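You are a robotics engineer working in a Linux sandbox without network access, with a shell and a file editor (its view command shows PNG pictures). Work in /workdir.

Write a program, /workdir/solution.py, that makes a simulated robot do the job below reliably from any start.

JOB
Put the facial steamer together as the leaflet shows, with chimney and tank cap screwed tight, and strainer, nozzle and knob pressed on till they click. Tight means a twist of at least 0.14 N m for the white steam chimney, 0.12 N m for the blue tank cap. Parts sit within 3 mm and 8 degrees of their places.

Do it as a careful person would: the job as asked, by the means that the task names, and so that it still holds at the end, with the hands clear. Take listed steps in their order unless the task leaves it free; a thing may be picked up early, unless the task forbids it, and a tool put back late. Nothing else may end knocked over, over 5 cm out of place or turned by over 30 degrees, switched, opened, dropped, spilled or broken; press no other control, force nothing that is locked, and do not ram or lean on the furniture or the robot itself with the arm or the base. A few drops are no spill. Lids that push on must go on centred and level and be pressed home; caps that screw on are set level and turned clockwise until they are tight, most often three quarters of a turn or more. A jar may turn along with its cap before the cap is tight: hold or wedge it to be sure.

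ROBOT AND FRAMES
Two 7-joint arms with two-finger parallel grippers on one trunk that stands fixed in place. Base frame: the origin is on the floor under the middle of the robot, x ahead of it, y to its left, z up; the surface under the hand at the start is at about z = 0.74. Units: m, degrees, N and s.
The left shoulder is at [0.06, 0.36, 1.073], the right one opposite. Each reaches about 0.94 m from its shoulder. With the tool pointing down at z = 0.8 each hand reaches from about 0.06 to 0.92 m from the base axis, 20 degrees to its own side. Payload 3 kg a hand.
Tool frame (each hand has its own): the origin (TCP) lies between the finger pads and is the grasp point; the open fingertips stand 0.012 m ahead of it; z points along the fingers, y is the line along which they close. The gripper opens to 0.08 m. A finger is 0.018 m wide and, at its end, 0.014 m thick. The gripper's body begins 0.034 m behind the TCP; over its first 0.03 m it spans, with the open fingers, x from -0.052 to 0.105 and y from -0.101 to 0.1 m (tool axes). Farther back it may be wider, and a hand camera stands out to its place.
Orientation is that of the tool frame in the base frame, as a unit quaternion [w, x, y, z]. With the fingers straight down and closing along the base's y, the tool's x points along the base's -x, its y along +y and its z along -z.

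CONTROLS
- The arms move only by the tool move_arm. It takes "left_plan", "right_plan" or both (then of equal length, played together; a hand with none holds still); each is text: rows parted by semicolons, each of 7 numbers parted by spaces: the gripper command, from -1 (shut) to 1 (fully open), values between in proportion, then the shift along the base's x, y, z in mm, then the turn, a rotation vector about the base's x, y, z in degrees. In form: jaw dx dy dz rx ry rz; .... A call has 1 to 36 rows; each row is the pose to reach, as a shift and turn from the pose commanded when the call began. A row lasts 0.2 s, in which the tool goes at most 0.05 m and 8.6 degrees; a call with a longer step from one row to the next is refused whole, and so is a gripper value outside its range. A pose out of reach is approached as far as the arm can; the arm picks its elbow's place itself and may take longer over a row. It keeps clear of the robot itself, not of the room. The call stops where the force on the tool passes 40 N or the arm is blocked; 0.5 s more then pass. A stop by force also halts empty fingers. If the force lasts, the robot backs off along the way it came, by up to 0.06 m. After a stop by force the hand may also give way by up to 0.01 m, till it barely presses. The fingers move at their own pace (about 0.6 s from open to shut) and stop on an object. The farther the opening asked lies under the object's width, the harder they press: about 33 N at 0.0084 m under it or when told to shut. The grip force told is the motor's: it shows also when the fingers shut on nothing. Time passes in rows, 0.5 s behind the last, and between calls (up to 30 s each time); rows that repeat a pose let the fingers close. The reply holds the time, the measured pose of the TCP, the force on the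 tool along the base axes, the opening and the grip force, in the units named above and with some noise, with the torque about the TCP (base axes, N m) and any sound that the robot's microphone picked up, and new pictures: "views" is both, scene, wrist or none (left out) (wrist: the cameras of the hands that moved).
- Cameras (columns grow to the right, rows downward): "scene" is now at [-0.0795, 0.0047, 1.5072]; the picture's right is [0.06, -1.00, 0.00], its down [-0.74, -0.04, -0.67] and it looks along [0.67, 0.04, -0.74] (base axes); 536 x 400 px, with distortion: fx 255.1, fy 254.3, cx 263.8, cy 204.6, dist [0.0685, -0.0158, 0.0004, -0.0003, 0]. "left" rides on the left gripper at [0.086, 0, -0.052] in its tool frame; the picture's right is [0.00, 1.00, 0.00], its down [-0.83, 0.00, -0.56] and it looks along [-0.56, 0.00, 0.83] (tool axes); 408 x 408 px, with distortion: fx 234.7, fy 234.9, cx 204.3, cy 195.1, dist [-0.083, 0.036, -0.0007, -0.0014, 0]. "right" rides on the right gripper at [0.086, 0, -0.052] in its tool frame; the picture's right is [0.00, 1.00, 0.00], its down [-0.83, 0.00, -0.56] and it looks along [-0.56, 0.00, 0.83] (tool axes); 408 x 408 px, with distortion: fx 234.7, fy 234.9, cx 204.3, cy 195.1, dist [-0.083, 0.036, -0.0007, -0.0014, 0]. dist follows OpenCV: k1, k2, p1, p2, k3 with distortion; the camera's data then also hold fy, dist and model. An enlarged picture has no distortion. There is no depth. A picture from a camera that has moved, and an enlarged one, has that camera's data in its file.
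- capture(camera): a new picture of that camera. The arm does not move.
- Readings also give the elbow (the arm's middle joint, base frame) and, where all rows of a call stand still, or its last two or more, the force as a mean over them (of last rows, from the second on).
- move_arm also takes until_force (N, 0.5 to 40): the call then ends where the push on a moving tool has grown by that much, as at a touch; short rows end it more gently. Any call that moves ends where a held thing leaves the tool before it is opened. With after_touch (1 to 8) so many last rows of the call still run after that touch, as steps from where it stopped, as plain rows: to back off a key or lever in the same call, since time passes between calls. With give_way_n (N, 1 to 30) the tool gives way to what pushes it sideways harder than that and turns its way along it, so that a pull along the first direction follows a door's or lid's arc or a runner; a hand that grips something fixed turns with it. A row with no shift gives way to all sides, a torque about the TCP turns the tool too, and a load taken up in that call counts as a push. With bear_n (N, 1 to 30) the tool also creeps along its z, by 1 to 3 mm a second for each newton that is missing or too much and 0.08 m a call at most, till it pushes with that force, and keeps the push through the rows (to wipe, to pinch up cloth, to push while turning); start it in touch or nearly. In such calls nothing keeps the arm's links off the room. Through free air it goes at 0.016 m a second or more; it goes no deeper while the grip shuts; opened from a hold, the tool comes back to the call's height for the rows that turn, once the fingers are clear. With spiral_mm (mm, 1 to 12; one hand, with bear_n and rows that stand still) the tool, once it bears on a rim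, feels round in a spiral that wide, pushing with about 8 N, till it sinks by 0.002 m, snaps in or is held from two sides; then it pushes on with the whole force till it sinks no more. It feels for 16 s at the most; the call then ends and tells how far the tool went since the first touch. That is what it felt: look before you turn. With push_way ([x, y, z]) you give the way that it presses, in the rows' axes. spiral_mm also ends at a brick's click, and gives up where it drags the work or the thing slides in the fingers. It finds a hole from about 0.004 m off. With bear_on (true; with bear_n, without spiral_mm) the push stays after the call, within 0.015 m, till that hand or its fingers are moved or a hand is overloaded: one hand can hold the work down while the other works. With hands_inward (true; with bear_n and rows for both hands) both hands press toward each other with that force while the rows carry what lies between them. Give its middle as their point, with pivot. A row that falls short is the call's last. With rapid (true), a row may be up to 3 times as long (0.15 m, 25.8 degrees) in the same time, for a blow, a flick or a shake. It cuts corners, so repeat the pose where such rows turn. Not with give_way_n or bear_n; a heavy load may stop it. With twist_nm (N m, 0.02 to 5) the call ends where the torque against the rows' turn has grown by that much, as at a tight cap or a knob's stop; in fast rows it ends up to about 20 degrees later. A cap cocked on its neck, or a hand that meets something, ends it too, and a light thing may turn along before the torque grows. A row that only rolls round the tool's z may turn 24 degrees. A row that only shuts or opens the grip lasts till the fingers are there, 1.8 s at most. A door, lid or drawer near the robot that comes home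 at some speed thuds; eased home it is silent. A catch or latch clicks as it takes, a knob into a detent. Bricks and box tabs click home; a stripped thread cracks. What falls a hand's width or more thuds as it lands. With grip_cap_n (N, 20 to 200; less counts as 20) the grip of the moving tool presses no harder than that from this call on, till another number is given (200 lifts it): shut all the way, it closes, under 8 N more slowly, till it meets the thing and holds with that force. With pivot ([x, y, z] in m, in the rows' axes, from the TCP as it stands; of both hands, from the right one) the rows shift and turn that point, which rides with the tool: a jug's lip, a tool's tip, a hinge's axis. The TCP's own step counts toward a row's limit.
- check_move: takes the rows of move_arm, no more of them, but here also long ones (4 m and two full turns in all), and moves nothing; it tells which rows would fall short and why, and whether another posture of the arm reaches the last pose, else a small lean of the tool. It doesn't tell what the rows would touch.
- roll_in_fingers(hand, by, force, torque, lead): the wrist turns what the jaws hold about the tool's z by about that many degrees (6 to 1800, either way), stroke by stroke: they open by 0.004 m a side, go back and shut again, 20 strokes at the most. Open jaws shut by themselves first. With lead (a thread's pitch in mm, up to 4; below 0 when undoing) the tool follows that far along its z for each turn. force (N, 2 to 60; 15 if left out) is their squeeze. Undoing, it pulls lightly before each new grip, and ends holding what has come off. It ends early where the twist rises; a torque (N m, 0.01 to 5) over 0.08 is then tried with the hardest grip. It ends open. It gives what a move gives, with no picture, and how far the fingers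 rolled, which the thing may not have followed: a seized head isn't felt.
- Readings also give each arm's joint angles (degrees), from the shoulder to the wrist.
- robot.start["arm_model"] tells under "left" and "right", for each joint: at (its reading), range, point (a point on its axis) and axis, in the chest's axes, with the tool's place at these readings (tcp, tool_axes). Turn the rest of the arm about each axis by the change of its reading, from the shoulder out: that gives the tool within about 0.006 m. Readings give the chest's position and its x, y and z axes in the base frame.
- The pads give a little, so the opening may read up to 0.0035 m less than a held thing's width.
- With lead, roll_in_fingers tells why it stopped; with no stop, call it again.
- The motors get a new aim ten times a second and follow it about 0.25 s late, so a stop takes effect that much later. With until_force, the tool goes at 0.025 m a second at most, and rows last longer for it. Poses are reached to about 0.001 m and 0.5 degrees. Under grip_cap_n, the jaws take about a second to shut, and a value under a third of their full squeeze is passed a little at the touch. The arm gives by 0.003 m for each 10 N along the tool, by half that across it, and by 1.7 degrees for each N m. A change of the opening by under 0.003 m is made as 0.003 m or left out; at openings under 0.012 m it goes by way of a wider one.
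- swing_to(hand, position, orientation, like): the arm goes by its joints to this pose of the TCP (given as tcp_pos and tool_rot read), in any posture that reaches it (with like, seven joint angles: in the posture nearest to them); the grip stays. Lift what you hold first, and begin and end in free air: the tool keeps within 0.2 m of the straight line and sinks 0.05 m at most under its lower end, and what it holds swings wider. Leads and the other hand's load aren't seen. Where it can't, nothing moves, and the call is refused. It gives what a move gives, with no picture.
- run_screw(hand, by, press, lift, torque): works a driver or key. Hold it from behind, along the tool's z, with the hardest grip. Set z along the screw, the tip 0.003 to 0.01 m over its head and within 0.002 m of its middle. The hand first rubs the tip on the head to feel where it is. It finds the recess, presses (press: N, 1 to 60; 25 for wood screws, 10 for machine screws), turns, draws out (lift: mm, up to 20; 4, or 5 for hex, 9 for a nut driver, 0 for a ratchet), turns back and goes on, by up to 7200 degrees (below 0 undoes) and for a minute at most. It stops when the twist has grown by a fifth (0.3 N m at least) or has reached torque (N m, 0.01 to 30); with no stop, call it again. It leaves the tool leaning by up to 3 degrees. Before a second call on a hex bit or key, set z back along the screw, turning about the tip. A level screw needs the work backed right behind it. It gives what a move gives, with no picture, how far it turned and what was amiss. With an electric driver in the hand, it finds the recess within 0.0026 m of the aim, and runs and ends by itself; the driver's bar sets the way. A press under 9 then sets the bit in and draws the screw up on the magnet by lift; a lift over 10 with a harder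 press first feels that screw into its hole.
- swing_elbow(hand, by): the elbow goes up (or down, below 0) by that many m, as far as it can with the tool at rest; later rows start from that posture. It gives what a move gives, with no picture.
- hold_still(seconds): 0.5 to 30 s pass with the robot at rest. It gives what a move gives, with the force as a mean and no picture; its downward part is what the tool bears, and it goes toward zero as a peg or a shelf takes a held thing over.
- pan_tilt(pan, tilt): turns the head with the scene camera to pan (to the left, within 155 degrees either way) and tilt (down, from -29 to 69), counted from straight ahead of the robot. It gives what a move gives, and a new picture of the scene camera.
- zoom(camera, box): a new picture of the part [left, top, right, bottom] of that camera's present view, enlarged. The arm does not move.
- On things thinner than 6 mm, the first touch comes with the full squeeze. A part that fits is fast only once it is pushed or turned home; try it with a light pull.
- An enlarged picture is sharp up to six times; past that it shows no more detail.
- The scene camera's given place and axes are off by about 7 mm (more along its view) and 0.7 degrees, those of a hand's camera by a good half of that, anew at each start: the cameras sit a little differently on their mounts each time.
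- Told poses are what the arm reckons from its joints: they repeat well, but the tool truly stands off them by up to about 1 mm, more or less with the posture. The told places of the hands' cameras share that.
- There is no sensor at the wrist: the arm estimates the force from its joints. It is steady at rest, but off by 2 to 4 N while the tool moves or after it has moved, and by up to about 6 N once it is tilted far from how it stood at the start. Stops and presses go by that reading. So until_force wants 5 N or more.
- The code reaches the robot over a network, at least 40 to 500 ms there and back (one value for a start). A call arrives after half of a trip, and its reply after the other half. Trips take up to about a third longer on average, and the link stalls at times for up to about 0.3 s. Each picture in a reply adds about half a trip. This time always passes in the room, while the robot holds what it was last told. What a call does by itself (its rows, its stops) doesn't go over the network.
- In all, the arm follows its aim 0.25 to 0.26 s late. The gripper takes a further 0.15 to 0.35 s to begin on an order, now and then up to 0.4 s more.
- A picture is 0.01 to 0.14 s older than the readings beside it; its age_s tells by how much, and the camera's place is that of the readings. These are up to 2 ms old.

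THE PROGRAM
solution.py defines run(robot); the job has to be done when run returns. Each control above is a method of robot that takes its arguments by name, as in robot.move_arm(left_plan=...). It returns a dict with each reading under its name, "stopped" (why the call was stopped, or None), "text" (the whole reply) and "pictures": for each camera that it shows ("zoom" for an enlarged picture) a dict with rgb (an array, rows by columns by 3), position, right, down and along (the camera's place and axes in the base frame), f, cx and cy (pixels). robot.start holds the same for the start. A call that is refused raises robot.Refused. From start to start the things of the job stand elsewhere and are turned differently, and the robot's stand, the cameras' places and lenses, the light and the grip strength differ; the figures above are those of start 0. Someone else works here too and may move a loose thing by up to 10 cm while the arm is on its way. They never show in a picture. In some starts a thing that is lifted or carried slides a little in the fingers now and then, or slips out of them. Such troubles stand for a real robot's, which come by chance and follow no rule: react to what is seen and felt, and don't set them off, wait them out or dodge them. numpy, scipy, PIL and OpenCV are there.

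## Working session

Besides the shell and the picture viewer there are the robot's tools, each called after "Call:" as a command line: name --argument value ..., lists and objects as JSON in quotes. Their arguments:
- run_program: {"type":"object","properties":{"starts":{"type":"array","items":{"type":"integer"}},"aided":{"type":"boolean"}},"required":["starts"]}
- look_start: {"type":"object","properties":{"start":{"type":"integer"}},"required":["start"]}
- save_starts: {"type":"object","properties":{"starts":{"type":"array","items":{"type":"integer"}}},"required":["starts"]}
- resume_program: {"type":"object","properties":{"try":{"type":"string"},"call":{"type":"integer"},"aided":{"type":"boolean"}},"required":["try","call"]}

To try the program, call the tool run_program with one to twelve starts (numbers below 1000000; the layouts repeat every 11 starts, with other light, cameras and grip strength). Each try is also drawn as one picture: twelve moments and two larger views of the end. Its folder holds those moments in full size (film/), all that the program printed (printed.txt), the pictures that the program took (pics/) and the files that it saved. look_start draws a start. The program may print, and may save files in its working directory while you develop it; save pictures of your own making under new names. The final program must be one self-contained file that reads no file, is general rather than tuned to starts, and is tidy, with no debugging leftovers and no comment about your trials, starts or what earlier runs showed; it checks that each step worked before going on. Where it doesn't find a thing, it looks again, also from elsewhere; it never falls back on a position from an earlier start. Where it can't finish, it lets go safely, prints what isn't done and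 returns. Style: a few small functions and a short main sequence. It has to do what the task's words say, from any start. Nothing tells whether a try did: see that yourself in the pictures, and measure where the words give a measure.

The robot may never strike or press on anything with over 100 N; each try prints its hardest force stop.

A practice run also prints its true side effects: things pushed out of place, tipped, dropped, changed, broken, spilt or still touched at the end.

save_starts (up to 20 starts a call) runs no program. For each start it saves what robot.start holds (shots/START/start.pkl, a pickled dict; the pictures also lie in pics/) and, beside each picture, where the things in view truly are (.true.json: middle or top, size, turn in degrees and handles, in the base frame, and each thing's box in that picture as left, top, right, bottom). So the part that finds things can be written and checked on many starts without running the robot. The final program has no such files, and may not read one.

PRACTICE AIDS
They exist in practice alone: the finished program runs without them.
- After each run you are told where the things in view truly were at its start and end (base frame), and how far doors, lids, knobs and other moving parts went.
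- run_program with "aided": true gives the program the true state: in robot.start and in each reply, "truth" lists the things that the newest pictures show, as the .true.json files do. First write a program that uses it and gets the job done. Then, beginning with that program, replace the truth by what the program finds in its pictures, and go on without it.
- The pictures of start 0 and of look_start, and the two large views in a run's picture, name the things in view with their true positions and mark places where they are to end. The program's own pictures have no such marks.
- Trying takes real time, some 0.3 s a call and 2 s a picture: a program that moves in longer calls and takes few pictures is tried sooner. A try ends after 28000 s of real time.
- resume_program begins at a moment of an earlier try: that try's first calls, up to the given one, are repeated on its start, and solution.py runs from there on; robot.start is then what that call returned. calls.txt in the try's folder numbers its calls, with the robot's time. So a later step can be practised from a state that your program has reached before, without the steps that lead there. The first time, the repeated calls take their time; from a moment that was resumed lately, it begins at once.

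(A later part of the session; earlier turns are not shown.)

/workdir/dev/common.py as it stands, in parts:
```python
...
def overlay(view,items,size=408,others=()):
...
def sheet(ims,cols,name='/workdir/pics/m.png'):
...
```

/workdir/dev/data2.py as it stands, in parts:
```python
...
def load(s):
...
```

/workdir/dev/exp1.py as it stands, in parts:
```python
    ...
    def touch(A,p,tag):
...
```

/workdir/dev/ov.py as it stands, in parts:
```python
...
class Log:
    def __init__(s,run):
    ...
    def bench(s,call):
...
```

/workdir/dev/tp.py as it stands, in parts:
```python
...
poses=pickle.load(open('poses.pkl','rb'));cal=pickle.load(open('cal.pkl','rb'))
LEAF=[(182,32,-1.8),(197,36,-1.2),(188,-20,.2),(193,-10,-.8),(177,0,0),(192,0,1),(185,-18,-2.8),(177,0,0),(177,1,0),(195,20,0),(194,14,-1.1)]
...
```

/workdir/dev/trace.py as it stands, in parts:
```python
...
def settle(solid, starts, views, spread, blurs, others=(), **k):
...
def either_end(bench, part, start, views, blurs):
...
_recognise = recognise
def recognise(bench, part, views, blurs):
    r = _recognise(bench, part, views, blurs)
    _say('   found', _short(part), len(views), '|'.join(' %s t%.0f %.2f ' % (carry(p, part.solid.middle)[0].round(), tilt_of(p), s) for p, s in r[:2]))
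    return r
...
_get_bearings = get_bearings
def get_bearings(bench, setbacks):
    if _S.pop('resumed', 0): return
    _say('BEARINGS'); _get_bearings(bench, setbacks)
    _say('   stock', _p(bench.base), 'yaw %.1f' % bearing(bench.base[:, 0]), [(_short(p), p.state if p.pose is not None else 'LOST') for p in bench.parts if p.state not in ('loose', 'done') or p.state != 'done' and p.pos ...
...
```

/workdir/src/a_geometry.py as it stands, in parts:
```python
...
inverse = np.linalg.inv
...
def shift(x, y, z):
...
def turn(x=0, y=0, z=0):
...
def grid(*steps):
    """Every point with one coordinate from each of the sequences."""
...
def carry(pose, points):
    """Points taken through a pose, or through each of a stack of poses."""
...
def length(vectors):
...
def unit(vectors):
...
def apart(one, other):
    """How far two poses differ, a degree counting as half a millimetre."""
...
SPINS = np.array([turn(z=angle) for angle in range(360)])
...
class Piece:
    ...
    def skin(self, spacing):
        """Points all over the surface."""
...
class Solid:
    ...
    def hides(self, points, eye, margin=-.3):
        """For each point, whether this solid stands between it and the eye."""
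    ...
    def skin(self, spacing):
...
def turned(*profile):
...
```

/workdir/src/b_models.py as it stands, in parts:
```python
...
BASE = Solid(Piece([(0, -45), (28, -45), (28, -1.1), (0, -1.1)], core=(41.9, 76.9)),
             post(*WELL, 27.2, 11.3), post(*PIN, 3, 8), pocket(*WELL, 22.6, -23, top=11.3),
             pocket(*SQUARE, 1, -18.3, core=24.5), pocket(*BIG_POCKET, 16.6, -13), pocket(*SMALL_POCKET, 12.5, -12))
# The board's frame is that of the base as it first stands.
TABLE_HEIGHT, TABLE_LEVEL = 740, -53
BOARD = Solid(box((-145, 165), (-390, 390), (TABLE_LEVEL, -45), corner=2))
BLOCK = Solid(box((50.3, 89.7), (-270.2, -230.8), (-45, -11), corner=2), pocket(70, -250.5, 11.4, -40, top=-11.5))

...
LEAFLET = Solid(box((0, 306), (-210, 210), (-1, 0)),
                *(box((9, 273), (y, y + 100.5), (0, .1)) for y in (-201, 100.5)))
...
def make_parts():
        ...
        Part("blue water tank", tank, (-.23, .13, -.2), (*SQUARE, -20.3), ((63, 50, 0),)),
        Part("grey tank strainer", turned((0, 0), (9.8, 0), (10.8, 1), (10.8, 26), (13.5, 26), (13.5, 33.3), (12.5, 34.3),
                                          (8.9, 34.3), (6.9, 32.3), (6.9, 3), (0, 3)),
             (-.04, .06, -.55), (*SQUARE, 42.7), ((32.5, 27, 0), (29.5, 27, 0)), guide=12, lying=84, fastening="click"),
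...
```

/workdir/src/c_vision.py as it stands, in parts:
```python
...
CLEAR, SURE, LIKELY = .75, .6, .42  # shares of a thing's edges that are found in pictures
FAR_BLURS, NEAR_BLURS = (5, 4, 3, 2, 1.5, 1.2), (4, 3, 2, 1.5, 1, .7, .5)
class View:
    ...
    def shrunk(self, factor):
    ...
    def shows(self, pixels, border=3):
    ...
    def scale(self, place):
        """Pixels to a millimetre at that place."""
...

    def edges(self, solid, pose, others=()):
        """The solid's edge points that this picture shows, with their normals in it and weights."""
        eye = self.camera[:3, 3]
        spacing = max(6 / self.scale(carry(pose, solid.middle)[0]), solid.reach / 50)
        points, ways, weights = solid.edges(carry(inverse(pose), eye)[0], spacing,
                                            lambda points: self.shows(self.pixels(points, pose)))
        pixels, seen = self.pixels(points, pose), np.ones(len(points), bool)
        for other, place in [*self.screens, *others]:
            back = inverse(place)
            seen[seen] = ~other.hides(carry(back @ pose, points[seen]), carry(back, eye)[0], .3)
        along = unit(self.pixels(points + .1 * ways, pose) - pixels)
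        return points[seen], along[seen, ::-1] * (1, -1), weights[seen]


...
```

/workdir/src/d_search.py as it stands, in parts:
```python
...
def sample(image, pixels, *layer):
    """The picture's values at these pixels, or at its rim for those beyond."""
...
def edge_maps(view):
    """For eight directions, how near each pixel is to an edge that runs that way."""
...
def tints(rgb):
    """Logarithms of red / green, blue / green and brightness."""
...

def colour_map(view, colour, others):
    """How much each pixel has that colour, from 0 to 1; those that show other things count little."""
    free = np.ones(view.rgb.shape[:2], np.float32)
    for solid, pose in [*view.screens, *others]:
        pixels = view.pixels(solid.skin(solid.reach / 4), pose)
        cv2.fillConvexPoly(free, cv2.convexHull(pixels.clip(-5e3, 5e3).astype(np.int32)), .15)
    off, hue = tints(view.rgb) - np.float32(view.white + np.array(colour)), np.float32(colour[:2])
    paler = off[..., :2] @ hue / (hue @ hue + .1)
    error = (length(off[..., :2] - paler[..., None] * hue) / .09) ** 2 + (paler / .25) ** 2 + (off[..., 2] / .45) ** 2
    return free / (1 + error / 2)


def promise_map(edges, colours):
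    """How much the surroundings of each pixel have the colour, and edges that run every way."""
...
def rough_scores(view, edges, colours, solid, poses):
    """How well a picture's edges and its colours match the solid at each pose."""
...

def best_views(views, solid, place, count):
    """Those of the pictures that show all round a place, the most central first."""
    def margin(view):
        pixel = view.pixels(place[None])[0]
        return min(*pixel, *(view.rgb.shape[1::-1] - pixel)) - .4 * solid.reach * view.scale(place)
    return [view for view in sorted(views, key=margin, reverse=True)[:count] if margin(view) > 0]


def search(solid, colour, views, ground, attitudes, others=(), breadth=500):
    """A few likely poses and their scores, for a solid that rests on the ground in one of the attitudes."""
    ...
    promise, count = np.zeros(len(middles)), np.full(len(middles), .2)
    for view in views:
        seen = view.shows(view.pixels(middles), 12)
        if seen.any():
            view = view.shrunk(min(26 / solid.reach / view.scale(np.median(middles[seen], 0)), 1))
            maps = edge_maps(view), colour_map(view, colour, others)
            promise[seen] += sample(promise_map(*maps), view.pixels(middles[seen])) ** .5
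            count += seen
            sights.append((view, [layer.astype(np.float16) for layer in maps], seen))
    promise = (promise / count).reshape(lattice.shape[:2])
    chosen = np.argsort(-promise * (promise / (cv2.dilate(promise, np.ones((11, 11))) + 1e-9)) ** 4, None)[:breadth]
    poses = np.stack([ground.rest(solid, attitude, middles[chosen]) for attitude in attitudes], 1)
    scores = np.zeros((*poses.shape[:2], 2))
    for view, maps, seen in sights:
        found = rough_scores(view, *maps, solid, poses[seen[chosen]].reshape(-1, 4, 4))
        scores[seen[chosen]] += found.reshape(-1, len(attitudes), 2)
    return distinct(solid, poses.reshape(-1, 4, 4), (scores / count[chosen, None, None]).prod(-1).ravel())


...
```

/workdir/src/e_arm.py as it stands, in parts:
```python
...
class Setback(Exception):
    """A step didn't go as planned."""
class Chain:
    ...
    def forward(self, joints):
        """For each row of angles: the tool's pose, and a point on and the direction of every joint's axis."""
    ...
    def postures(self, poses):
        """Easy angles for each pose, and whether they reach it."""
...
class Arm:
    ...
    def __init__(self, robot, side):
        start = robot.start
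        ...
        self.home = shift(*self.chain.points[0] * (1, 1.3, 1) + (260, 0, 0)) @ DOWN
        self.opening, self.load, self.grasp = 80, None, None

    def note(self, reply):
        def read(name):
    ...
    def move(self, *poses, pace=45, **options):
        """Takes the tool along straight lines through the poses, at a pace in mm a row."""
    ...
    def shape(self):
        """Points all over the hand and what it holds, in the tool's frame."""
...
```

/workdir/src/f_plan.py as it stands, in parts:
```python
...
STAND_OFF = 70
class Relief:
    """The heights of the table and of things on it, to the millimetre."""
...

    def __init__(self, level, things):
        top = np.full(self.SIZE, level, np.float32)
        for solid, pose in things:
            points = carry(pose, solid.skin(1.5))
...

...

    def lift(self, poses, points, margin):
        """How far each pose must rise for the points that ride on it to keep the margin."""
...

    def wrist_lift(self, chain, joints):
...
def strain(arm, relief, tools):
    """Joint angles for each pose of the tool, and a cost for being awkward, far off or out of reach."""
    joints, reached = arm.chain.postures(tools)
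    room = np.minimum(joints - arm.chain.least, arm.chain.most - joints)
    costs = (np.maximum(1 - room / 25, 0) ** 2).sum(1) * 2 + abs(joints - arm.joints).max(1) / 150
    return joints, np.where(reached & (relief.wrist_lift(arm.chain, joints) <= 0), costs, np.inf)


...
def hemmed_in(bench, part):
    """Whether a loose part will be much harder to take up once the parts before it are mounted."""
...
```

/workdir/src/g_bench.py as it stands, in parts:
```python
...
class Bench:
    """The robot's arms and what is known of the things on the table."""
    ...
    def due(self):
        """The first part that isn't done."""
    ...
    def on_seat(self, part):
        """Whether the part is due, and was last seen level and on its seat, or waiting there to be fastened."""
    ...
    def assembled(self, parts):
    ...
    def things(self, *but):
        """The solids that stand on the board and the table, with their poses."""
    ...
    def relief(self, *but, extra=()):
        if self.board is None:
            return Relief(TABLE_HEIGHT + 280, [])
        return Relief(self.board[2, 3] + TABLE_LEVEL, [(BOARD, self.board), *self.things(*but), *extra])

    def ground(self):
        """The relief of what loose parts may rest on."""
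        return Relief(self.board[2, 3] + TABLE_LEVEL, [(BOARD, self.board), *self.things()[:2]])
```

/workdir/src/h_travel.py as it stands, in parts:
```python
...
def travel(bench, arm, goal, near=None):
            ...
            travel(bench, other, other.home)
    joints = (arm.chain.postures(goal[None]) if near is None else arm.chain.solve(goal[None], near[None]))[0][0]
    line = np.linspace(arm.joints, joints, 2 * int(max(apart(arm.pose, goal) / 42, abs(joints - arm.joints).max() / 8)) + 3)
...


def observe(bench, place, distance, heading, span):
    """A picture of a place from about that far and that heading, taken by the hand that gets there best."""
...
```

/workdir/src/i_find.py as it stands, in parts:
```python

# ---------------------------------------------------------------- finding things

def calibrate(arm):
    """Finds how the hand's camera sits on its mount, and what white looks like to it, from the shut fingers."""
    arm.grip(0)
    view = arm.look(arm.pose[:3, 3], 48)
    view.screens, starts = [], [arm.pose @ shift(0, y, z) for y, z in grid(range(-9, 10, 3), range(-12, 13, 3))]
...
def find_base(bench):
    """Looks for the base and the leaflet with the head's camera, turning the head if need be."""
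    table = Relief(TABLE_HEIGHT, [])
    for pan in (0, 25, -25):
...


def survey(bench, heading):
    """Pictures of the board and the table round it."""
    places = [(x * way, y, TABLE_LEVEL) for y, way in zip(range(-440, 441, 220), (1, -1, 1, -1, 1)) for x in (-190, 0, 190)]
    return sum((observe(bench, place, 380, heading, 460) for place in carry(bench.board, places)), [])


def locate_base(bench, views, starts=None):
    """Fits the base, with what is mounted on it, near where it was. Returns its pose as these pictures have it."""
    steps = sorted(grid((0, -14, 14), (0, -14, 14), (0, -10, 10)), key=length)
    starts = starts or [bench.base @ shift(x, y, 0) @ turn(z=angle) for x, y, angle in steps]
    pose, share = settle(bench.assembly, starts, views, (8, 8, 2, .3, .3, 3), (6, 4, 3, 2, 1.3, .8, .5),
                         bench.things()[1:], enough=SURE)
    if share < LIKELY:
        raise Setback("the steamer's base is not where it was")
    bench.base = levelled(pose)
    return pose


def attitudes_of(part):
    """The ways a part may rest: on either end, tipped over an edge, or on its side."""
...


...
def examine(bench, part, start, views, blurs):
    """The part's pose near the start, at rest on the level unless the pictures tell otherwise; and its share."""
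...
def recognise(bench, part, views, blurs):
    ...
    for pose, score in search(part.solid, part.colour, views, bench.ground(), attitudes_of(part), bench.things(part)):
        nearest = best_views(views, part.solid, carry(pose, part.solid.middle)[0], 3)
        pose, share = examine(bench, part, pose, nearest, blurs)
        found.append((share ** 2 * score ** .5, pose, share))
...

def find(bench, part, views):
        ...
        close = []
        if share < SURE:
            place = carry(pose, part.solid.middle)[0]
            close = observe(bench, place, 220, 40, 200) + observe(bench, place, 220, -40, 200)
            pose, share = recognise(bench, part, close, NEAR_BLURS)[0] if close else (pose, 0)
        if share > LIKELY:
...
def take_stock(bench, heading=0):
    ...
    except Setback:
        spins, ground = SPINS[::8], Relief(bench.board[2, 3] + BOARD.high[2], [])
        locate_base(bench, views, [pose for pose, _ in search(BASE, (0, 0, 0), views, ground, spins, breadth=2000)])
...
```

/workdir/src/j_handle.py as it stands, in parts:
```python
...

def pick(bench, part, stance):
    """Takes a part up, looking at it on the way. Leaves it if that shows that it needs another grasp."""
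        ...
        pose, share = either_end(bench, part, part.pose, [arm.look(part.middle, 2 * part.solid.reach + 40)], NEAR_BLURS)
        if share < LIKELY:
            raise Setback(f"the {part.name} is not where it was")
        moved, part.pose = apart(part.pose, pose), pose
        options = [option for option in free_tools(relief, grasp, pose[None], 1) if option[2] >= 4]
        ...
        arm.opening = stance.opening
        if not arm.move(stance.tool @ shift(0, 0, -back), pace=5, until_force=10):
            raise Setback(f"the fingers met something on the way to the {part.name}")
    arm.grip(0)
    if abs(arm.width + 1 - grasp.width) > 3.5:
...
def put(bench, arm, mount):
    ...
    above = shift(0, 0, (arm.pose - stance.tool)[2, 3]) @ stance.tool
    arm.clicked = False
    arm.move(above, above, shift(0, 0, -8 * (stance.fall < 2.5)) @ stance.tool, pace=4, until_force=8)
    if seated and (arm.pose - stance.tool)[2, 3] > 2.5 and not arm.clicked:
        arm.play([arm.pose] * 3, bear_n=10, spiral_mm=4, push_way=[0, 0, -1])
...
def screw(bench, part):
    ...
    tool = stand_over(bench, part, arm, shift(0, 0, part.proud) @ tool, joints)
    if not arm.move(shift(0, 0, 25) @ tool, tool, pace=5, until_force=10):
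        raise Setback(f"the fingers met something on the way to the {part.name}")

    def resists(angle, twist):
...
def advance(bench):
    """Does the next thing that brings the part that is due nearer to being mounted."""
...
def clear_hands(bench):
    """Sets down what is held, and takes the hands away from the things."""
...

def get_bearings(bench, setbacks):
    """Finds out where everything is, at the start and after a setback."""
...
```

View /workdir/pics/m.png

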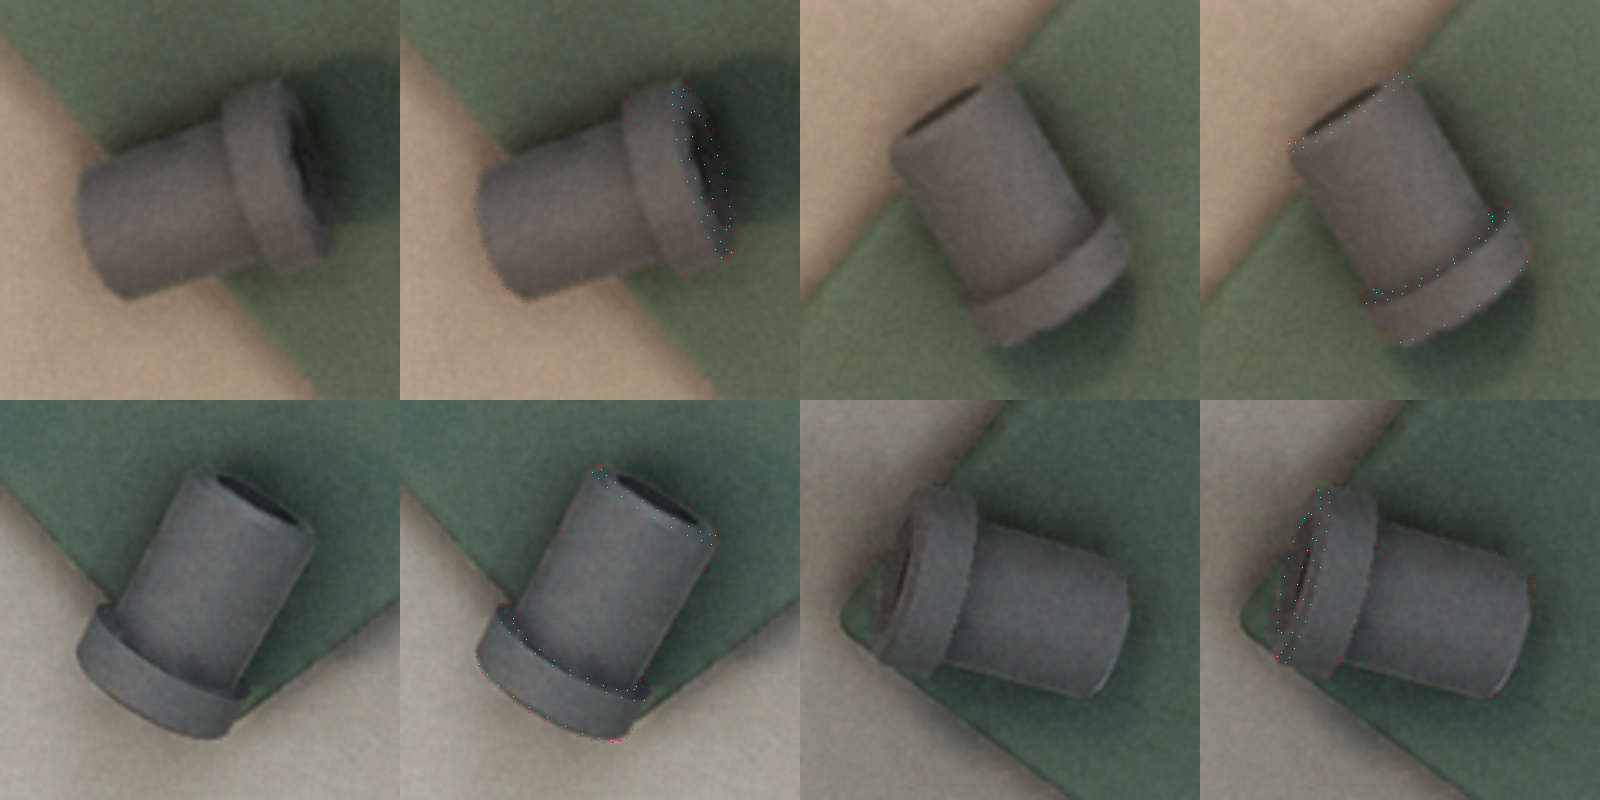

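```bash
cd /workdir && cat > dev/ed.py <<'EOF'
def sub(f,a,b):
    f='/workdir/'+(f if '/' in f else 'src/'+[x for x in __import__('os').listdir('/workdir/src') if x.startswith(f+'_')][0])
    s=open(f).read(); assert s.count(a)==1,(f,a,s.count(a)); open(f,'w').write(s.replace(a,b))
EOF
cd dev && python3 - <<'EOF'
from ed import sub
sub('b','''turned((0, 0), (9.8, 0), (10.8, 1), (10.8, 26), (13.5, 26), (13.5, 33.3), (12.5, 34.3),
                                          (8.9, 34.3), (6.9, 32.3), (6.9, 3), (0, 3)),''','''turned((6.9, 0), (9.8, 0), (10.8, 1), (10.8, 26), (13.5, 26), (13.5, 33.3), (12.5, 34.3),
                                          (8.9, 34.3), (6.9, 32.3)),''')
sub('b','''TABLE_HEIGHT, TABLE_LEVEL = 740, -53
''','''TABLE_HEIGHT, TABLE_LEVEL = 740, -53
TABLE_SPAN = np.array([400, 660])  # how far the table goes on from there; beyond it are walls
''')
sub('d','''def colour_map(view, colour, others):
    """How much each pixel has that colour, from 0 to 1; those that show other things count little."""
    free = np.ones(view.rgb.shape[:2], np.float32)
    for solid, pose in [*view.screens, *others]:
        pixels = view.pixels(solid.skin(solid.reach / 4), pose)
        cv2.fillConvexPoly(free, cv2.convexHull(pixels.clip(-5e3, 5e3).astype(np.int32)), .15)
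    off, hue''','''def weight_map(view, others):
    """How much each pixel counts: little where it shows one of the other things."""
    weights = np.ones(view.rgb.shape[:2], np.float32)
    for solid, pose in [*view.screens, *others]:
        pixels = view.pixels(solid.skin(solid.reach / 4), pose)
        cv2.fillConvexPoly(weights, cv2.convexHull(pixels.clip(-5e3, 5e3).astype(np.int32)), .15)
    return weights


def colour_map(view, colour):
    """How much each pixel has that colour, from 0 to 1."""
    off, hue''')
sub('d','return free / (1 + error / 2)','return 1 / (1 + error / 2)')
sub('d','''    for view in views:
        seen = view.shows(view.pixels(middles), 12)
        if seen.any():
            view = view.shrunk(min(26 / solid.reach / view.scale(np.median(middles[seen], 0)), 1))
            maps = edge_maps(view), colour_map(view, colour, others)
            promise[seen] += sample(promise_map(*maps), view.pixels(middles[seen])) ** .5
            count += seen
            sights.append((view, [layer.astype(np.float16) for layer in maps], seen))
''','''    for view in views:
        seen = view.shows(view.pixels(middles), 12) & ground.on_table(middles, 35)
        if seen.any():
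            view = view.shrunk(min(26 / solid.reach / view.scale(np.median(middles[seen], 0)), 1))
            weights, pixels = weight_map(view, others), view.pixels(middles)
            maps, weights = (edge_maps(view), weights * colour_map(view, colour)), seen * sample(weights, pixels)
            promise += weights * sample(promise_map(*maps), pixels) ** .5
            count += weights
            sights.append((view, [layer.astype(np.float16) for layer in maps], weights.astype(np.float16)))
''')
sub('d','''    for view, maps, seen in sights:
        found = rough_scores(view, *maps, solid, poses[seen[chosen]].reshape(-1, 4, 4))
        scores[seen[chosen]] += found.reshape(-1, len(attitudes), 2)
''','''    for view, maps, weights in sights:
        seen = weights[chosen] > 0
        found = rough_scores(view, *maps, solid, poses[seen].reshape(-1, 4, 4))
        scores[seen] += weights[chosen[seen], None, None] * found.reshape(-1, len(attitudes), 2)
''')
sub('d','''def best_views(views, solid, place, count):
    """Those of the pictures that show all round a place, the most central first."""
    def margin(view):
        pixel = view.pixels(place[None])[0]
        return min(*pixel, *(view.rgb.shape[1::-1] - pixel)) - .4 * solid.reach * view.scale(place)
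    return [view for view in sorted(views, key=margin, reverse=True)[:count] if margin(view) > 0]
''','''def best_views(views, solid, pose, others):
    """Up to three of the pictures that show the solid at that pose, the most central first."""
    def margin(view):
        pixel = view.pixels(place)[0]
        return min(*pixel, *(view.rgb.shape[1::-1] - pixel)) - .4 * solid.reach * view.scale(place[0])
    place = carry(pose, solid.middle)
    showing = [view for view in views if margin(view) > 0 and view.unhidden(carry(pose, solid.skin(solid.reach)), others).mean() > .4]
    return sorted(showing, key=margin, reverse=True)[:3]
''')
sub('c','''    def edges(self, solid, pose, others=()):
        """The solid's edge points that this picture shows, with their normals in it and weights."""
        eye = self.camera[:3, 3]
        spacing = max(6 / self.scale(carry(pose, solid.middle)[0]), solid.reach / 50)
        points, ways, weights = solid.edges(carry(inverse(pose), eye)[0], spacing,
                                            lambda points: self.shows(self.pixels(points, pose)))
        pixels, seen = self.pixels(points, pose), np.ones(len(points), bool)
        for other, place in [*self.screens, *others]:
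            back = inverse(place)
            seen[seen] = ~other.hides(carry(back @ pose, points[seen]), carry(back, eye)[0], .3)
        along = unit(self.pixels(points + .1 * ways, pose) - pixels)
''','''    def unhidden(self, points, others):
        """For each point, whether neither the fingers nor one of the other things stands in front of it."""
        seen = np.ones(len(points), bool)
        for solid, pose in [*self.screens, *others]:
            back = inverse(pose)
            seen[seen] = ~solid.hides(carry(back, points[seen]), (back @ self.camera)[:3, 3], .3)
        return seen

    def edges(self, solid, pose, others=()):
        """The solid's edge points that this picture shows, with their normals in it and weights."""
        spacing = max(6 / self.scale(carry(pose, solid.middle)[0]), solid.reach / 50)
        points, ways, weights = solid.edges((inverse(pose) @ self.camera)[:3, 3], spacing,
                                            lambda points: self.shows(self.pixels(points, pose)))
        seen = self.unhidden(carry(pose, points), others)
        along = unit(self.pixels(points + .1 * ways, pose) - self.pixels(points, pose))
''')
sub('f','''    def __init__(self, level, things):
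        top = np.full(self.SIZE, level, np.float32)
''','''    def __init__(self, level, things=(), board=None):
        top, self.board = np.full(self.SIZE, level, np.float32), board
''')
sub('f','''    def lift(self, poses, points, margin):''','''    def on_table(self, points, margin):
        """For each point, whether it is over the table and that far from its edges, as far as those are known."""
        return self.board is None or (abs(carry(inverse(self.board), points)[..., :2]) < TABLE_SPAN - margin).all(-1)

    def lift(self, poses, points, margin):''')
sub('g','''            return Relief(TABLE_HEIGHT + 280, [])
        return Relief(self.board[2, 3] + TABLE_LEVEL, [(BOARD, self.board), *self.things(*but), *extra])
''','''            return Relief(TABLE_HEIGHT + 280)
        return Relief(self.board[2, 3] + TABLE_LEVEL, [(BOARD, self.board), *self.things(*but), *extra], self.board)
''')
sub('g','[(BOARD, self.board), *self.things()[:2]])','[(BOARD, self.board), *self.things()[:2]], self.board)')
sub('i','table = Relief(TABLE_HEIGHT, [])','table = Relief(TABLE_HEIGHT)')
sub('i','Relief(bench.board[2, 3] + BOARD.high[2], [])','Relief(bench.board[2, 3] + BOARD.high[2], board=bench.board)')
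sub('i','nearest = best_views(views, part.solid, carry(pose, part.solid.middle)[0], 3)\n        pose, share = examine','nearest = best_views(views, part.solid, pose, bench.things(part))\n        pose, share = examine')
EOF
cat > ts.py <<'EOF'
# search test on stored surveys:  ts.py L<layout> | run_name
from ov import *
from tp import LEAF
def case(a):
    if a[0]=='L':
        s=int(a[1:]);b,V,d=load(s);b.leaflet=b.base@shift(*LEAF[s][:2],-53)@turn(z=LEAF[s][2])@turn(y=-60)
    else:
        G=Log(a);s=int(G.dir.split('start')[-1])%11;b=G.bench(min(G.L['cps']));V=[G.view(i) for i in range(3,18)]
    for p in b.parts: p.pose=None
    return s,b,V
for a in sys.argv[1:]:
    s,b,V=case(a);t0=time.time();row=[]
    for p in sorted(b.parts,key=lambda p:-p.solid.reach):
        T=poses[s][p.name];mid=carry(T,p.solid.middle)[0];good=[];bad=[]
        for pose,score in search(p.solid,p.colour,V,b.ground(),attitudes_of(p),b.things(p)):
            near=best_views(V,p.solid,pose,b.things(p));pose,share=examine(b,p,pose,near,FAR_BLURS)
            (good if length(carry(pose,p.solid.middle)[0]-mid)<p.solid.reach*.6 else bad).append((share**2*score**.5,share,score,len(near),pose))
        g=max(good,key=lambda x:x[0],default=None);w=max(bad,key=lambda x:x[0],default=None)
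        if g:
            pose=either_end(b,p,g[4],best_views(V,p.solid,g[4],b.things(p)),FAR_BLURS)[0];ang=np.degrees(np.arccos(np.clip(pose[:3,2]@T[:3,2],-1,1)));ang=min(ang,180-ang) if p.reversible else ang
        if not g or g[1]<.6 or ang>10 or (w and (w[1]>.5 or w[0]>.5*g[0])):
            row.append('%s T %s F %s'%(SHORT[p.name],'%.2f/%.2f n%d a%.0f'%(*g[1:4],ang) if g else 'MISS','%.2f/%.2f n%d %s'%(*w[1:4],carry(inverse(b.base),w[4][:3,3])[0].round()) if w else '-'))
        p.pose=pose if g else T
    print(a,'%.0fs'%(time.time()-t0),'\n    '.join(row),flush=True)
EOF
(python3 ts.py 014_start24 014_start25 L0 L1 L2 L3 L4 L5 > /tmp/a.txt 2>&1 &  python3 ts.py 013_start22 014_start23 014_start26 L6 L7 L8 L9 L10 > /tmp/b.txt 2>&1; wait); cat /tmp/a.txt /tmp/b.txt
```

```text
Still running in the background as job /tmp/bash_jobs.1000/a6f2e4a2f15b (pid 4700).
```

```bash
sleep 120; cat /tmp/a.txt /tmp/b.txt
```

```text
014_start24 78s nozzle T 0.78/0.46 n2 a0 F 0.57/0.19 n3 [-46. 435. -50.]
    cup T 0.68/0.24 n3 a0 F 0.73/0.14 n1 [-283.  247.  -50.]
    strainer T 0.59/0.23 n3 a3 F 0.28/0.11 n2 [-197.   24.  -43.]
    knob T 0.66/0.16 n3 a6 F 0.59/0.11 n3 [370. 178. -40.]
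014_start25 65s filter T 0.78/0.44 n3 a0 F 0.50/0.27 n3 [-149. -197.  -50.]
    boiler T 0.48/0.29 n3 a42 F 0.37/0.18 n3 [219. 251. -31.]
    cup T 0.81/0.38 n3 a0 F 0.52/0.12 n3 [-46. 313. -16.]
    stone T 0.75/0.48 n3 a0 F 0.51/0.13 n3 [129. 213. -43.]
L0 73s strainer T 0.62/0.29 n3 a171 F 0.44/0.24 n3 [-118.  423.  -35.]
L1 75s filter T 0.79/0.40 n3 a0 F 0.51/0.23 n3 [-115. -106.  -48.]
    boiler T 0.72/0.25 n3 a0 F 0.52/0.20 n2 [353. 304. -37.]
    cup T 0.65/0.25 n3 a6 F 0.56/0.11 n3 [121.  44. -16.]
L2 71s nozzle T 0.76/0.54 n2 a0 F 0.52/0.14 n3 [-52. 428. -53.]
    boiler T 0.58/0.27 n3 a0 F 0.30/0.14 n3 [ 108. -379.  -45.]
    vial T 0.71/0.30 n3 a0 F 0.60/0.14 n1 [-275.  215.  -53.]
    cup T 0.60/0.27 n3 a0 F 0.86/0.18 n1 [-288.  235.   -8.]
    strainer T 0.55/0.27 n3 a2 F 0.57/0.17 n1 [-296.  222.  -43.]
    stone T 0.60/0.38 n3 a0 F -
L3 75s cup T 0.75/0.41 n3 a0 F 0.51/0.14 n3 [-50. 313. -12.]
    cap T 0.58/0.54 n3 a7 F -
    strainer T 0.60/0.34 n3 a4 F 0.49/0.24 n2 [-200.   48.  -19.]
L4 69s nozzle T 0.65/0.36 n3 a0 F 0.54/0.14 n3 [-104.  407.  -45.]
    filter T 0.76/0.40 n3 a0 F 0.58/0.26 n2 [-236. -131.  -53.]
    boiler T 0.76/0.41 n3 a1 F 0.53/0.24 n2 [313. 258. -30.]
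    ring T 0.75/0.38 n3 a3 F 0.79/0.06 n2 [376. 424. -38.]
    vial T 0.77/0.21 n3 a1 F 0.53/0.16 n3 [  28. -448.  -53.]
    cup T 0.78/0.46 n2 a177 F -
    knob T 0.79/0.56 n3 a1 F 0.56/0.24 n2 [357. 413. -45.]
L5 78s boiler T 0.68/0.43 n3 a0 F 0.52/0.28 n3 [326. 261. -29.]
    ring T 0.88/0.34 n3 a1 F 0.70/0.06 n1 [364. 554. -40.]
    cup T 0.71/0.38 n3 a0 F 0.56/0.13 n3 [ 80. 171. -15.]
    strainer T 0.53/0.24 n3 a3 F 0.38/0.22 n3 [-88. 423. -36.]
    stone T 0.86/0.35 n3 a1 F 0.55/0.14 n3 [265. 295. -51.]
    knob T 0.75/0.33 n3 a1 F 0.50/0.20 n3 [210. 229. -43.]
013_start22 78s strainer T 0.54/0.28 n3 a7 F 0.38/0.16 n3 [-157.  188.  -44.]
014_start23 78s nozzle T 0.83/0.46 n3 a0 F 0.67/0.15 n2 [-149.  338.  -56.]
    boiler T 0.72/0.25 n3 a0 F 0.59/0.15 n2 [-154.  343.  -41.]
    cup T 0.74/0.43 n3 a0 F 0.59/0.11 n3 [140.  45. -48.]
    stone T 0.77/0.34 n2 a1 F 0.59/0.10 n2 [-178.  150.  -47.]
014_start26 72s nozzle T 0.68/0.33 n3 a0 F 0.57/0.13 n3 [-105.  407.  -44.]
    filter T 0.77/0.38 n3 a0 F 0.50/0.19 n2 [-236. -132.  -54.]
    boiler T 0.69/0.38 n3 a1 F 0.54/0.24 n2 [312. 454. -41.]
    cup T 0.71/0.34 n2 a177 F 0.59/0.10 n3 [-60. 155. -14.]
    strainer T 0.70/0.39 n3 a0 F 0.57/0.23 n2 [351. 512. -49.]
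L6 77s boiler T 0.60/0.35 n3 a2 F 0.52/0.22 n2 [311. 494. -43.]
    ring T 0.75/0.27 n3 a0 F 0.86/0.05 n2 [371. 435. -36.]
    cup T 0.73/0.25 n3 a1 F 0.57/0.14 n3 [-143.   28.   -4.]
    basket T 0.73/0.36 n3 a12 F -
    strainer T 0.58/0.20 n3 a1 F 0.46/0.19 n2 [ 353. -397.  -52.]
    knob T 0.84/0.43 n3 a0 F 0.59/0.29 n2 [358. 416. -47.]
L7 75s tank T 0.76/0.24 n3 a0 F 0.52/0.08 n2 [-122.  214.   36.]
    boiler T 0.77/0.24 n3 a0 F 0.64/0.27 n2 [232. 258. -31.]
    cup T 0.91/0.41 n3 a0 F 0.58/0.13 n3 [126. 106. -15.]
L8 65s hood T 0.55/0.30 n3 a0 F 0.30/0.20 n3 [251. 319. -29.]
    nozzle T 0.65/0.36 n2 a0 F 0.55/0.11 n3 [-157.  132.  -54.]
    filter T 0.70/0.25 n2 a3 F 0.52/0.20 n3 [  29. -388.  -47.]
    ring T 0.58/0.23 n3 a12 F 0.34/0.04 n3 [ 161. -362.  -47.]
    vial T 0.54/0.17 n3 a5 F 0.34/0.13 n3 [ 153. -364.  -46.]
    cup T 0.86/0.44 n3 a0 F 0.51/0.12 n3 [150.  46. -37.]
    basket T 0.54/0.15 n3 a41 F -
    strainer T MISS F 0.45/0.22 n2 [348. 290. -51.]
    knob T 0.83/0.47 n3 a1 F 0.66/0.18 n1 [352. 140. -45.]
L9 73s filter T 0.81/0.31 n3 a0 F 0.57/0.17 n3 [ 110. -306.  -48.]
    cup T 0.89/0.50 n3 a0 F 0.52/0.11 n3 [-10. 199. -47.]
    strainer T MISS F 0.56/0.23 n2 [ 347. -510.  -47.]
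    stone T 0.80/0.48 n3 a0 F 0.59/0.12 n3 [ 42. 411. -47.]
L10 74s nozzle T 0.81/0.38 n3 a0 F 0.64/0.13 n3 [-45. 449. -48.]
    boiler T 0.63/0.20 n3 a0 F 0.47/0.24 n3 [203. 274. -32.]
    vial T 0.61/0.17 n3 a0 F 0.48/0.12 n3 [ 262. -307.  -52.]
    cup T 0.69/0.36 n3 a3 F 0.54/0.11 n2 [-178.  285.  -18.]
    stone T 0.82/0.43 n3 a0 F 0.55/0.08 n3 [ 50. 283. -50.]
    knob T 0.69/0.34 n3 a1 F 0.59/0.16 n3 [-174.  252.  -40.]
```

```bash
cd /workdir/dev && python3 - <<'EOF'
from ed import sub
s=open('/workdir/src/i_find.py').read()
s=s[:s.index('def recognise')]+'''def recognise(bench, part, views):
    """Poses at which the pictures may show the part, the likeliest first, each with its merit."""
    found, others = [], bench.things(part)
    for pose, score in search(part.solid, part.colour, views, bench.ground(), attitudes_of(part), others):
        nearest = best_views(views, part.solid, pose, others)
        pose, share = examine(bench, part, pose, nearest, FAR_BLURS)
        found.append((pose, share ** 2 * score ** .5 * min(len(nearest) / 2, 1), nearest))
    (pose, merit, nearest), *rest = sorted(found, key=lambda entry: -entry[1])
    return [(either_end(bench, part, pose, nearest, FAR_BLURS)[0], merit), *(entry[:2] for entry in rest)]


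def track_down(bench, part, views):
    """The part's pose, after a close look at each place where the pictures may show it; or None."""
    best, places = (None, PASSABLE), []
    for pose, _ in recognise(bench, part, views):
        place = carry(pose, part.solid.middle)[0]
        if best[1] < PLAIN and all(length(place - other) > 40 for other in places):
            places.append(place)
            close = observe(bench, place, 220, 40, 200) + observe(bench, place, 220, -40, 200)
            best = max([best, *recognise(bench, part, close)], key=lambda entry: entry[1])
    return best[0]


def take_stock(bench, views):
    """Finds the loose parts: where they were, else where they plainly show, else by looking closer."""
    loose = sorted((part for part in bench.parts if part.state != "done"), key=lambda part: -part.solid.reach)
    for part in loose:
        if part.pose is not None and (nearest := best_views(views, part.solid, part.pose, bench.things(part))):
            pose, share = examine(bench, part, part.pose, nearest, FAR_BLURS)
            part.pose = pose if share > SURE else None
    for part in loose:
        if part.pose is None and not part.missed:
            pose, merit = recognise(bench, part, views)[0]
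            part.pose = pose if merit > PLAIN else None
    for part in loose:
        if part.pose is None:
            part.pose = track_down(bench, part, views)
    for part in loose:
        part.state = "seated" if bench.on_seat(part) else "hemmed" if hemmed_in(bench, part) else "loose"
    return all(part.pose is not None for part in loose)
'''
open('/workdir/src/i_find.py','w').write(s)
sub('i','''def survey(bench, heading):
    """Pictures of the board and the table round it."""
    places = [(x * way, y, TABLE_LEVEL) for y, way in zip(range(-440, 441, 220), (1, -1, 1, -1, 1)) for x in (-190, 0, 190)]
    return sum((observe(bench, place, 380, heading, 460) for place in carry(bench.board, places)), [])


''','')
sub('i','''def attitudes_of(part):''','''def survey(bench, heading):
    """Takes pictures of the board and the table round it, and finds the base in them."""
    places = [(x * way, y, TABLE_LEVEL) for y, way in zip(range(-440, 441, 220), (1, -1, 1, -1, 1)) for x in (-190, 0, 190)]
    views = sum((observe(bench, place, 380, heading, 460) for place in carry(bench.board, places)), [])
    try:
        locate_base(bench, views)
    except Setback:
        ground = Relief(bench.board[2, 3] + BOARD.high[2], board=bench.board)
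        locate_base(bench, views, [pose for pose, _ in search(BASE, (0, 0, 0), views, ground, SPINS[::8], breadth=2000)])
    if not bench.surveyed:
        bench.board, bench.leaflet = bench.base, bench.base @ inverse(bench.board) @ bench.leaflet
        bench.leaflet = settle(LEAFLET, [bench.leaflet], views, (5, 5, 2, 0, 0, 1), (4, 3, 2, 1.5))[0]
        bench.surveyed = True
    return views


def attitudes_of(part):''')
sub('i','''# ---------------------------------------------------------------- finding things

''','''# ---------------------------------------------------------------- finding things

PLAIN, PASSABLE = .24, .16  # merits of a sighting, from its edges, its colour and the number of pictures


''')
sub('d','ground.on_table(middles, 35)','ground.on_table(middles, 60)')
sub('b','''    clicked = False
''','''    clicked = False
    missed = False      # whether it once wasn't where it had seemed to be
''')
sub('b','TABLE_SPAN = np.array([400, 660])  # how far the table goes on from there; beyond it are walls','TABLE_SPAN = np.array([(-420, -660), (390, 660)])  # beyond its back and its sides there may be walls')
sub('f','''        """For each point, whether it is over the table and that far from its edges, as far as those are known."""
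        return self.board is None or (abs(carry(inverse(self.board), points)[..., :2]) < TABLE_SPAN - margin).all(-1)
''','''        """For each point, whether it is over the table by these margins, as far as its edges are known."""
        if self.board is None:
            return np.ones(points.shape[:-1], bool)
        places, (low, high) = carry(inverse(self.board), points)[..., :2], TABLE_SPAN + np.multiply(margin, [[1], [-1]])
        return ((low < places) & (places < high)).all(-1)
''')
sub('f','''    """Joint angles for each pose of the tool, and a cost for being awkward, far off or out of reach."""
    joints, reached = arm.chain.postures(tools)
    room = np.minimum(joints - arm.chain.least, arm.chain.most - joints)
    costs = (np.maximum(1 - room / 25, 0) ** 2).sum(1) * 2 + abs(joints - arm.joints).max(1) / 150
    return joints, np.where(reached & (relief.wrist_lift(arm.chain, joints) <= 0), costs, np.inf)
''','''    """Joint angles for each pose of the tool, and a cost for being awkward, far off, ill-tried or out of bounds."""
    joints, reached = arm.chain.postures(tools)
    room = np.minimum(joints - arm.chain.least, arm.chain.most - joints)
    ends = np.stack([tools[:, :3, 3], arm.chain.forward(joints)[1][:, 5]], 1)
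    crossed = np.maximum(-np.sign(arm.home[1, 3]) * ends[..., 1] - 150, 0).max(1)
    costs = (np.maximum(1 - room / 25, 0) ** 2).sum(1) * 2 + abs(joints - arm.joints).max(1) / 150 + crossed / 100
    for pose in arm.ill_tried:
        costs += 3 * ((length((tools - pose)[:, :3, 3]) < 1.5 * STAND_OFF) & (length((tools - pose)[:, :3, :3]).max(1) < .4))
    clear = (relief.wrist_lift(arm.chain, joints) <= 0) & relief.on_table(ends, [(-500, 0), (70, 0)]).all(1)
    return joints, np.where(reached & clear, costs, np.inf)
''')
sub('e','''        self.opening, self.load, self.grasp = 80, None, None
''','''        self.opening, self.load, self.grasp = 80, None, None
        self.goal, self.ill_tried = self.home, []
''')
sub('h','''    joints = (arm.chain.postures''','''    arm.goal = goal
    joints = (arm.chain.postures''')
sub('j','''        if share < LIKELY:
            raise Setback(f"the {part.name} is not where it was")
''','''        if share < SURE:
            part.pose, part.missed = None, True
            raise Setback(f"the {part.name} is not where it was")
''')
sub('j','''        if not arm.move(stance.tool @ shift(0, 0, -back), pace=5, until_force=10):
            raise Setback(f"the fingers met something on the way to the {part.name}")
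''','''        approach(arm, part, stance.tool @ shift(0, 0, -back))
''')
sub('j','''    if not arm.move(shift(0, 0, 25) @ tool, tool, pace=5, until_force=10):
        raise Setback(f"the fingers met something on the way to the {part.name}")
''','''    approach(arm, part, shift(0, 0, 25) @ tool, tool)
''')
sub('j','''def pick(bench, part, stance):''','''def approach(arm, part, *poses):
    """Takes the open fingers slowly round a part, stopping at a touch."""
    arm.move(*poses, pace=5, until_force=10)
    if apart(arm.pose, poses[-1]) > 3:
        raise Setback(f"the fingers met something on the way to the {part.name}")


def pick(bench, part, stance):''')
s=open('/workdir/src/j_handle.py').read()
s=s[:s.index('def get_bearings')]+'''def get_bearings(bench):
    """Finds out where everything is, at the start and after a setback; from other sides too if a part is missing."""
    clear_hands(bench)
    if bench.board is None:
        for arm in bench.arms:
            calibrate(arm)
        find_base(bench)
    for heading in (0, 50, -50):
        if take_stock(bench, survey(bench, heading)):
            break


def run(robot):
    bench, setbacks, in_doubt = Bench(robot), [], True
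    for _ in range(200):
        try:
            if in_doubt:
                get_bearings(bench)
            in_doubt = False
            advance(bench)
        except (Setback, robot.Refused) as trouble:
            print("Setback:", trouble)
            setbacks, in_doubt = setbacks + [bench.due()], True
            for arm in bench.arms:
                arm.ill_tried.append(arm.goal)
        if not bench.due() or setbacks.count(bench.due()) > 5:
            break
    try:
        clear_hands(bench)
    except (Setback, robot.Refused) as trouble:
        print("The hands may not be clear:", trouble)
    undone = [part.name for part in bench.parts if part.state != "done"]
    print("Not done: " + ", ".join(undone) if undone else "The steamer is assembled.")
'''
open('/workdir/src/j_handle.py','w').write(s)
t='dev/trace.py'
sub(t,'''def recognise(bench, part, views, blurs):
    r = _recognise(bench, part, views, blurs)''','''def recognise(bench, part, views):
    r = _recognise(bench, part, views)''')
sub(t,'''def get_bearings(bench, setbacks):''','''def get_bearings(bench):''')
sub(t,'_get_bearings(bench, setbacks)','_get_bearings(bench)')
EOF
cat > ts.py <<'EOF'
# search test on stored surveys:  ts.py L<layout> | run_name
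from ov import *
from tp import LEAF
def case(a):
    if a[0]=='L':
        s=int(a[1:]);b,V,d=load(s);b.leaflet=b.base@shift(*LEAF[s][:2],-53)@turn(z=LEAF[s][2])@turn(y=-60)
    else:
        G=Log(a);s=int(G.dir.split('start')[-1])%11;b=G.bench(min(G.L['cps']));V=[G.view(i) for i in range(3,18)]
    for p in b.parts: p.pose=None
    return s,b,V
def rate(s,p,pose):
    T=poses[s][p.name];ang=np.degrees(np.arccos(np.clip(pose[:3,2]@T[:3,2],-1,1)));ang=min(ang,180-ang) if p.reversible else ang
    return length(carry(pose,p.solid.middle)[0]-carry(T,p.solid.middle)[0]),ang
if __name__=='__main__':
  for a in sys.argv[1:]:
    s,b,V=case(a);t0=time.time();row=[];loose=sorted(b.parts,key=lambda p:-p.solid.reach)
    for p in loose:
        pose,m=recognise(b,p,V)[0];d,ang=rate(s,p,pose)
        if m>PLAIN:
            p.pose=pose
            if d>6 or ang>10: row.append('WRONG %s %.2f d%.0f a%.0f'%(SHORT[p.name],m,d,ang))
        elif d>15: row.append('(false %s %.2f)'%(SHORT[p.name],m))
    for p in loose:
        if p.pose is None:
            r=recognise(b,p,V);row.append(SHORT[p.name]+' '+' '.join('%s%.2f'%('T' if rate(s,p,q)[0]<30 else 'f',m) for q,m in r));p.pose=poses[s][p.name]
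    print(a,'%.0fs'%(time.time()-t0),' | '.join(row),flush=True)
EOF
(timeout 570 python3 ts.py 014_start24 014_start25 L2 L4 L5 L10 > /tmp/a.txt 2>&1 &  timeout 570 python3 ts.py L8 L9 L6 L7 L0 > /tmp/b.txt 2>&1; wait); cat /tmp/a.txt /tmp/b.txt
```

```text
014_start24 99s boiler T0.22 T0.20 f0.07 f0.06 | cup T0.22 T0.18 f0.14 T0.07 | basket T0.20 T0.12 T0.06 T0.04 | strainer T0.17 T0.10 f0.03 f0.01 | knob T0.17 f0.08 f0.06 f0.05
014_start25 85s (false boiler 0.12) | boiler T0.12 f0.06 f0.00 f0.00 | vial T0.20 T0.11 f0.05 f0.03 | basket T0.22 T0.17 T0.09 T0.07 | strainer T0.23 T0.10 f0.03 f0.03
L2 90s chimney T0.22 f0.03 f0.02 f0.01 | boiler T0.17 T0.13 f0.06 f0.06 | cup T0.19 T0.18 f0.16 f0.07 | cap T0.23 T0.15 T0.05 T0.05 | basket T0.22 T0.14 T0.12 T0.05 | strainer T0.16 f0.09 f0.07 f0.04 | stone T0.22 T0.20 T0.08 T0.07 | knob T0.19 f0.06 f0.05 f0.02
L4 80s WRONG cup 0.41 d2 a177 | basket T0.23 T0.14 T0.06 T0.06
L5 89s tank T0.23 T0.20 T0.04 T0.03 | vial T0.19 T0.17 f0.06 f0.03 | strainer T0.14 f0.07 f0.06 f0.05
L10 97s tank T0.18 T0.16 T0.04 f0.02 | boiler T0.18 f0.11 f0.04 f0.02 | vial T0.15 f0.12 f0.06 f0.04 | strainer T0.20 T0.07 f0.05 f0.05
L8 118s WRONG filter 0.24 d10 a3 | hood T0.17 T0.12 f0.04 f0.02 | ring T0.16 T0.13 T0.11 f0.02 | vial T0.12 T0.10 f0.07 f0.06 | basket T0.11 T0.11 T0.09 T0.09 | strainer T0.13 f0.07 f0.05 f0.04 | stone T0.24 T0.21 T0.07 T0.06
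L9 83s vial T0.23 T0.10 f0.04 f0.00 | strainer f0.08 f0.07 f0.05 f0.03
L6 77s WRONG basket 0.32 d3 a12 | boiler T0.22 T0.17 f0.13 f0.11 | strainer T0.15 f0.07 f0.07 f0.04
L7 77s strainer T0.17 f0.07 f0.05 f0.04
L0 81s vial T0.22 T0.15 f0.03 f0.03 | strainer T0.21 f0.09 f0.07 f0.04
```

```bash
cd /workdir/dev && cat > t4.py <<'EOF'
from ts import *
ims=[]
for a in sys.argv[2:]:
    s,b,V=case(a)
    for p in b.parts: p.pose=poses[s][p.name]
    p=[p for p in b.parts if sys.argv[1] in p.name][0];T=p.pose;p.pose=None;mid=carry(T,p.solid.middle)
    print(a,carry(inverse(b.base),mid).round(),[(carry(inverse(b.base)@q,p.solid.middle)[0].round(),round(sc,2)) for q,sc in search(p.solid,p.colour,V,b.ground(),attitudes_of(p),b.things(p))])
    for v in V:
        c=v.pixels(mid)[0].astype(int)
        if v.shows(c,12):
            h=30;sub=copy(v);sub.rgb=np.pad(v.rgb,((h,h),(h,h),(0,0)))[c[1]:c[1]+2*h,c[0]:c[0]+2*h];sub.centre=v.centre-(c-h);ims.append(overlay(sub,[],200))
            w=v.shrunk(min(26/p.solid.reach/v.scale(mid[0]),1));W=weight_map(w,b.things(p));E,C=edge_maps(w),W*colour_map(w,p.colour);pm=promise_map(E,C)
            print('   w',sample(W,w.pixels(mid)),'prom',sample(pm,w.pixels(mid))**.5,'max',pm.max()**.5,'rough',rough_scores(w,E,C,p.solid,T[None]),'tint',np.median(tints(sample(v.rgb,v.pixels(mid+grid((-4,0,4),(-4,0,4),[0]))))-v.white,0))
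sheet(ims,7)
EOF
python3 t4.py strainer L9 L8 L5
```

```text
L9 [[109. -82. -34.]] [(array([116., 413., -41.]), np.float64(0.2)), (array([ 56., 413., -41.]), np.float64(0.18)), (array([ 39., 409., -34.]), np.float64(0.16)), (array([ -96., -409.,  -34.]), np.float64(0.15))]
   w [1.] prom [0.59] max 0.59268636 rough [[0.38 0.64]] tint [-0.04  0.06 -0.9 ]
   w [1.] prom [0.53] max 0.5568765 rough [[0.24 0.68]] tint [-0.04  0.05 -0.94]
   w [0.15] prom [0.38] max 0.5486712 rough [[0.06 0.41]] tint [-0.    0.04 -0.83]
   w [0.15] prom [0.43] max 0.56502944 rough [[0.05 0.3 ]] tint [-0.02  0.02 -0.51]
   w [1.] prom [0.49] max 0.5912694 rough [[0.3  0.68]] tint [-0.04  0.06 -0.75]
   w [1.] prom [0.62] max 0.6265698 rough [[0.35 0.68]] tint [-0.04  0.06 -0.69]
   w [0.15] prom [0.22] max 0.59254605 rough [[0.16 0.08]] tint [-0.04  0.05  0.18]
L8 [[ 145. -197.  -33.]] [(array([ 142., -198.,  -33.]), np.float64(0.23)), (array([ 45., 406., -34.]), np.float64(0.18)), (array([-117.,  402.,  -33.]), np.float64(0.17)), (array([-212.,  150.,  -41.]), np.float64(0.16))]
   w [1.] prom [0.51] max 0.51466024 rough [[0.43 0.58]] tint [-0.04  0.07 -0.87]
   w [1.] prom [0.64] max 0.6528184 rough [[0.51 0.77]] tint [-0.02  0.04 -0.67]
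   w [1.] prom [0.52] max 0.5310521 rough [[0.56 0.69]] tint [-0.03  0.04 -0.68]
   w [1.] prom [0.56] max 0.6824761 rough [[0.21 0.41]] tint [-0.07  0.05 -0.95]
L5 [[ -41. -382.  -33.]] [(array([ -43., -384.,  -33.]), np.float64(0.24)), (array([-74., 411., -41.]), np.float64(0.22)), (array([-36., 408., -34.]), np.float64(0.18)), (array([ 33., 413., -41.]), np.float64(0.18))]
   w [1.] prom [0.55] max 0.64004004 rough [[0.4  0.74]] tint [-0.04  0.07 -0.48]
   w [1.] prom [0.63] max 0.6397647 rough [[0.41 0.77]] tint [ 0.    0.04 -0.57]
   w [1.] prom [0.67] max 0.69926125 rough [[0.17 0.76]] tint [-0.07  0.08 -0.49]
   w [1.] prom [0.61] max 0.6413407 rough [[0.25 0.8 ]] tint [-0.08  0.1  -0.46]
```

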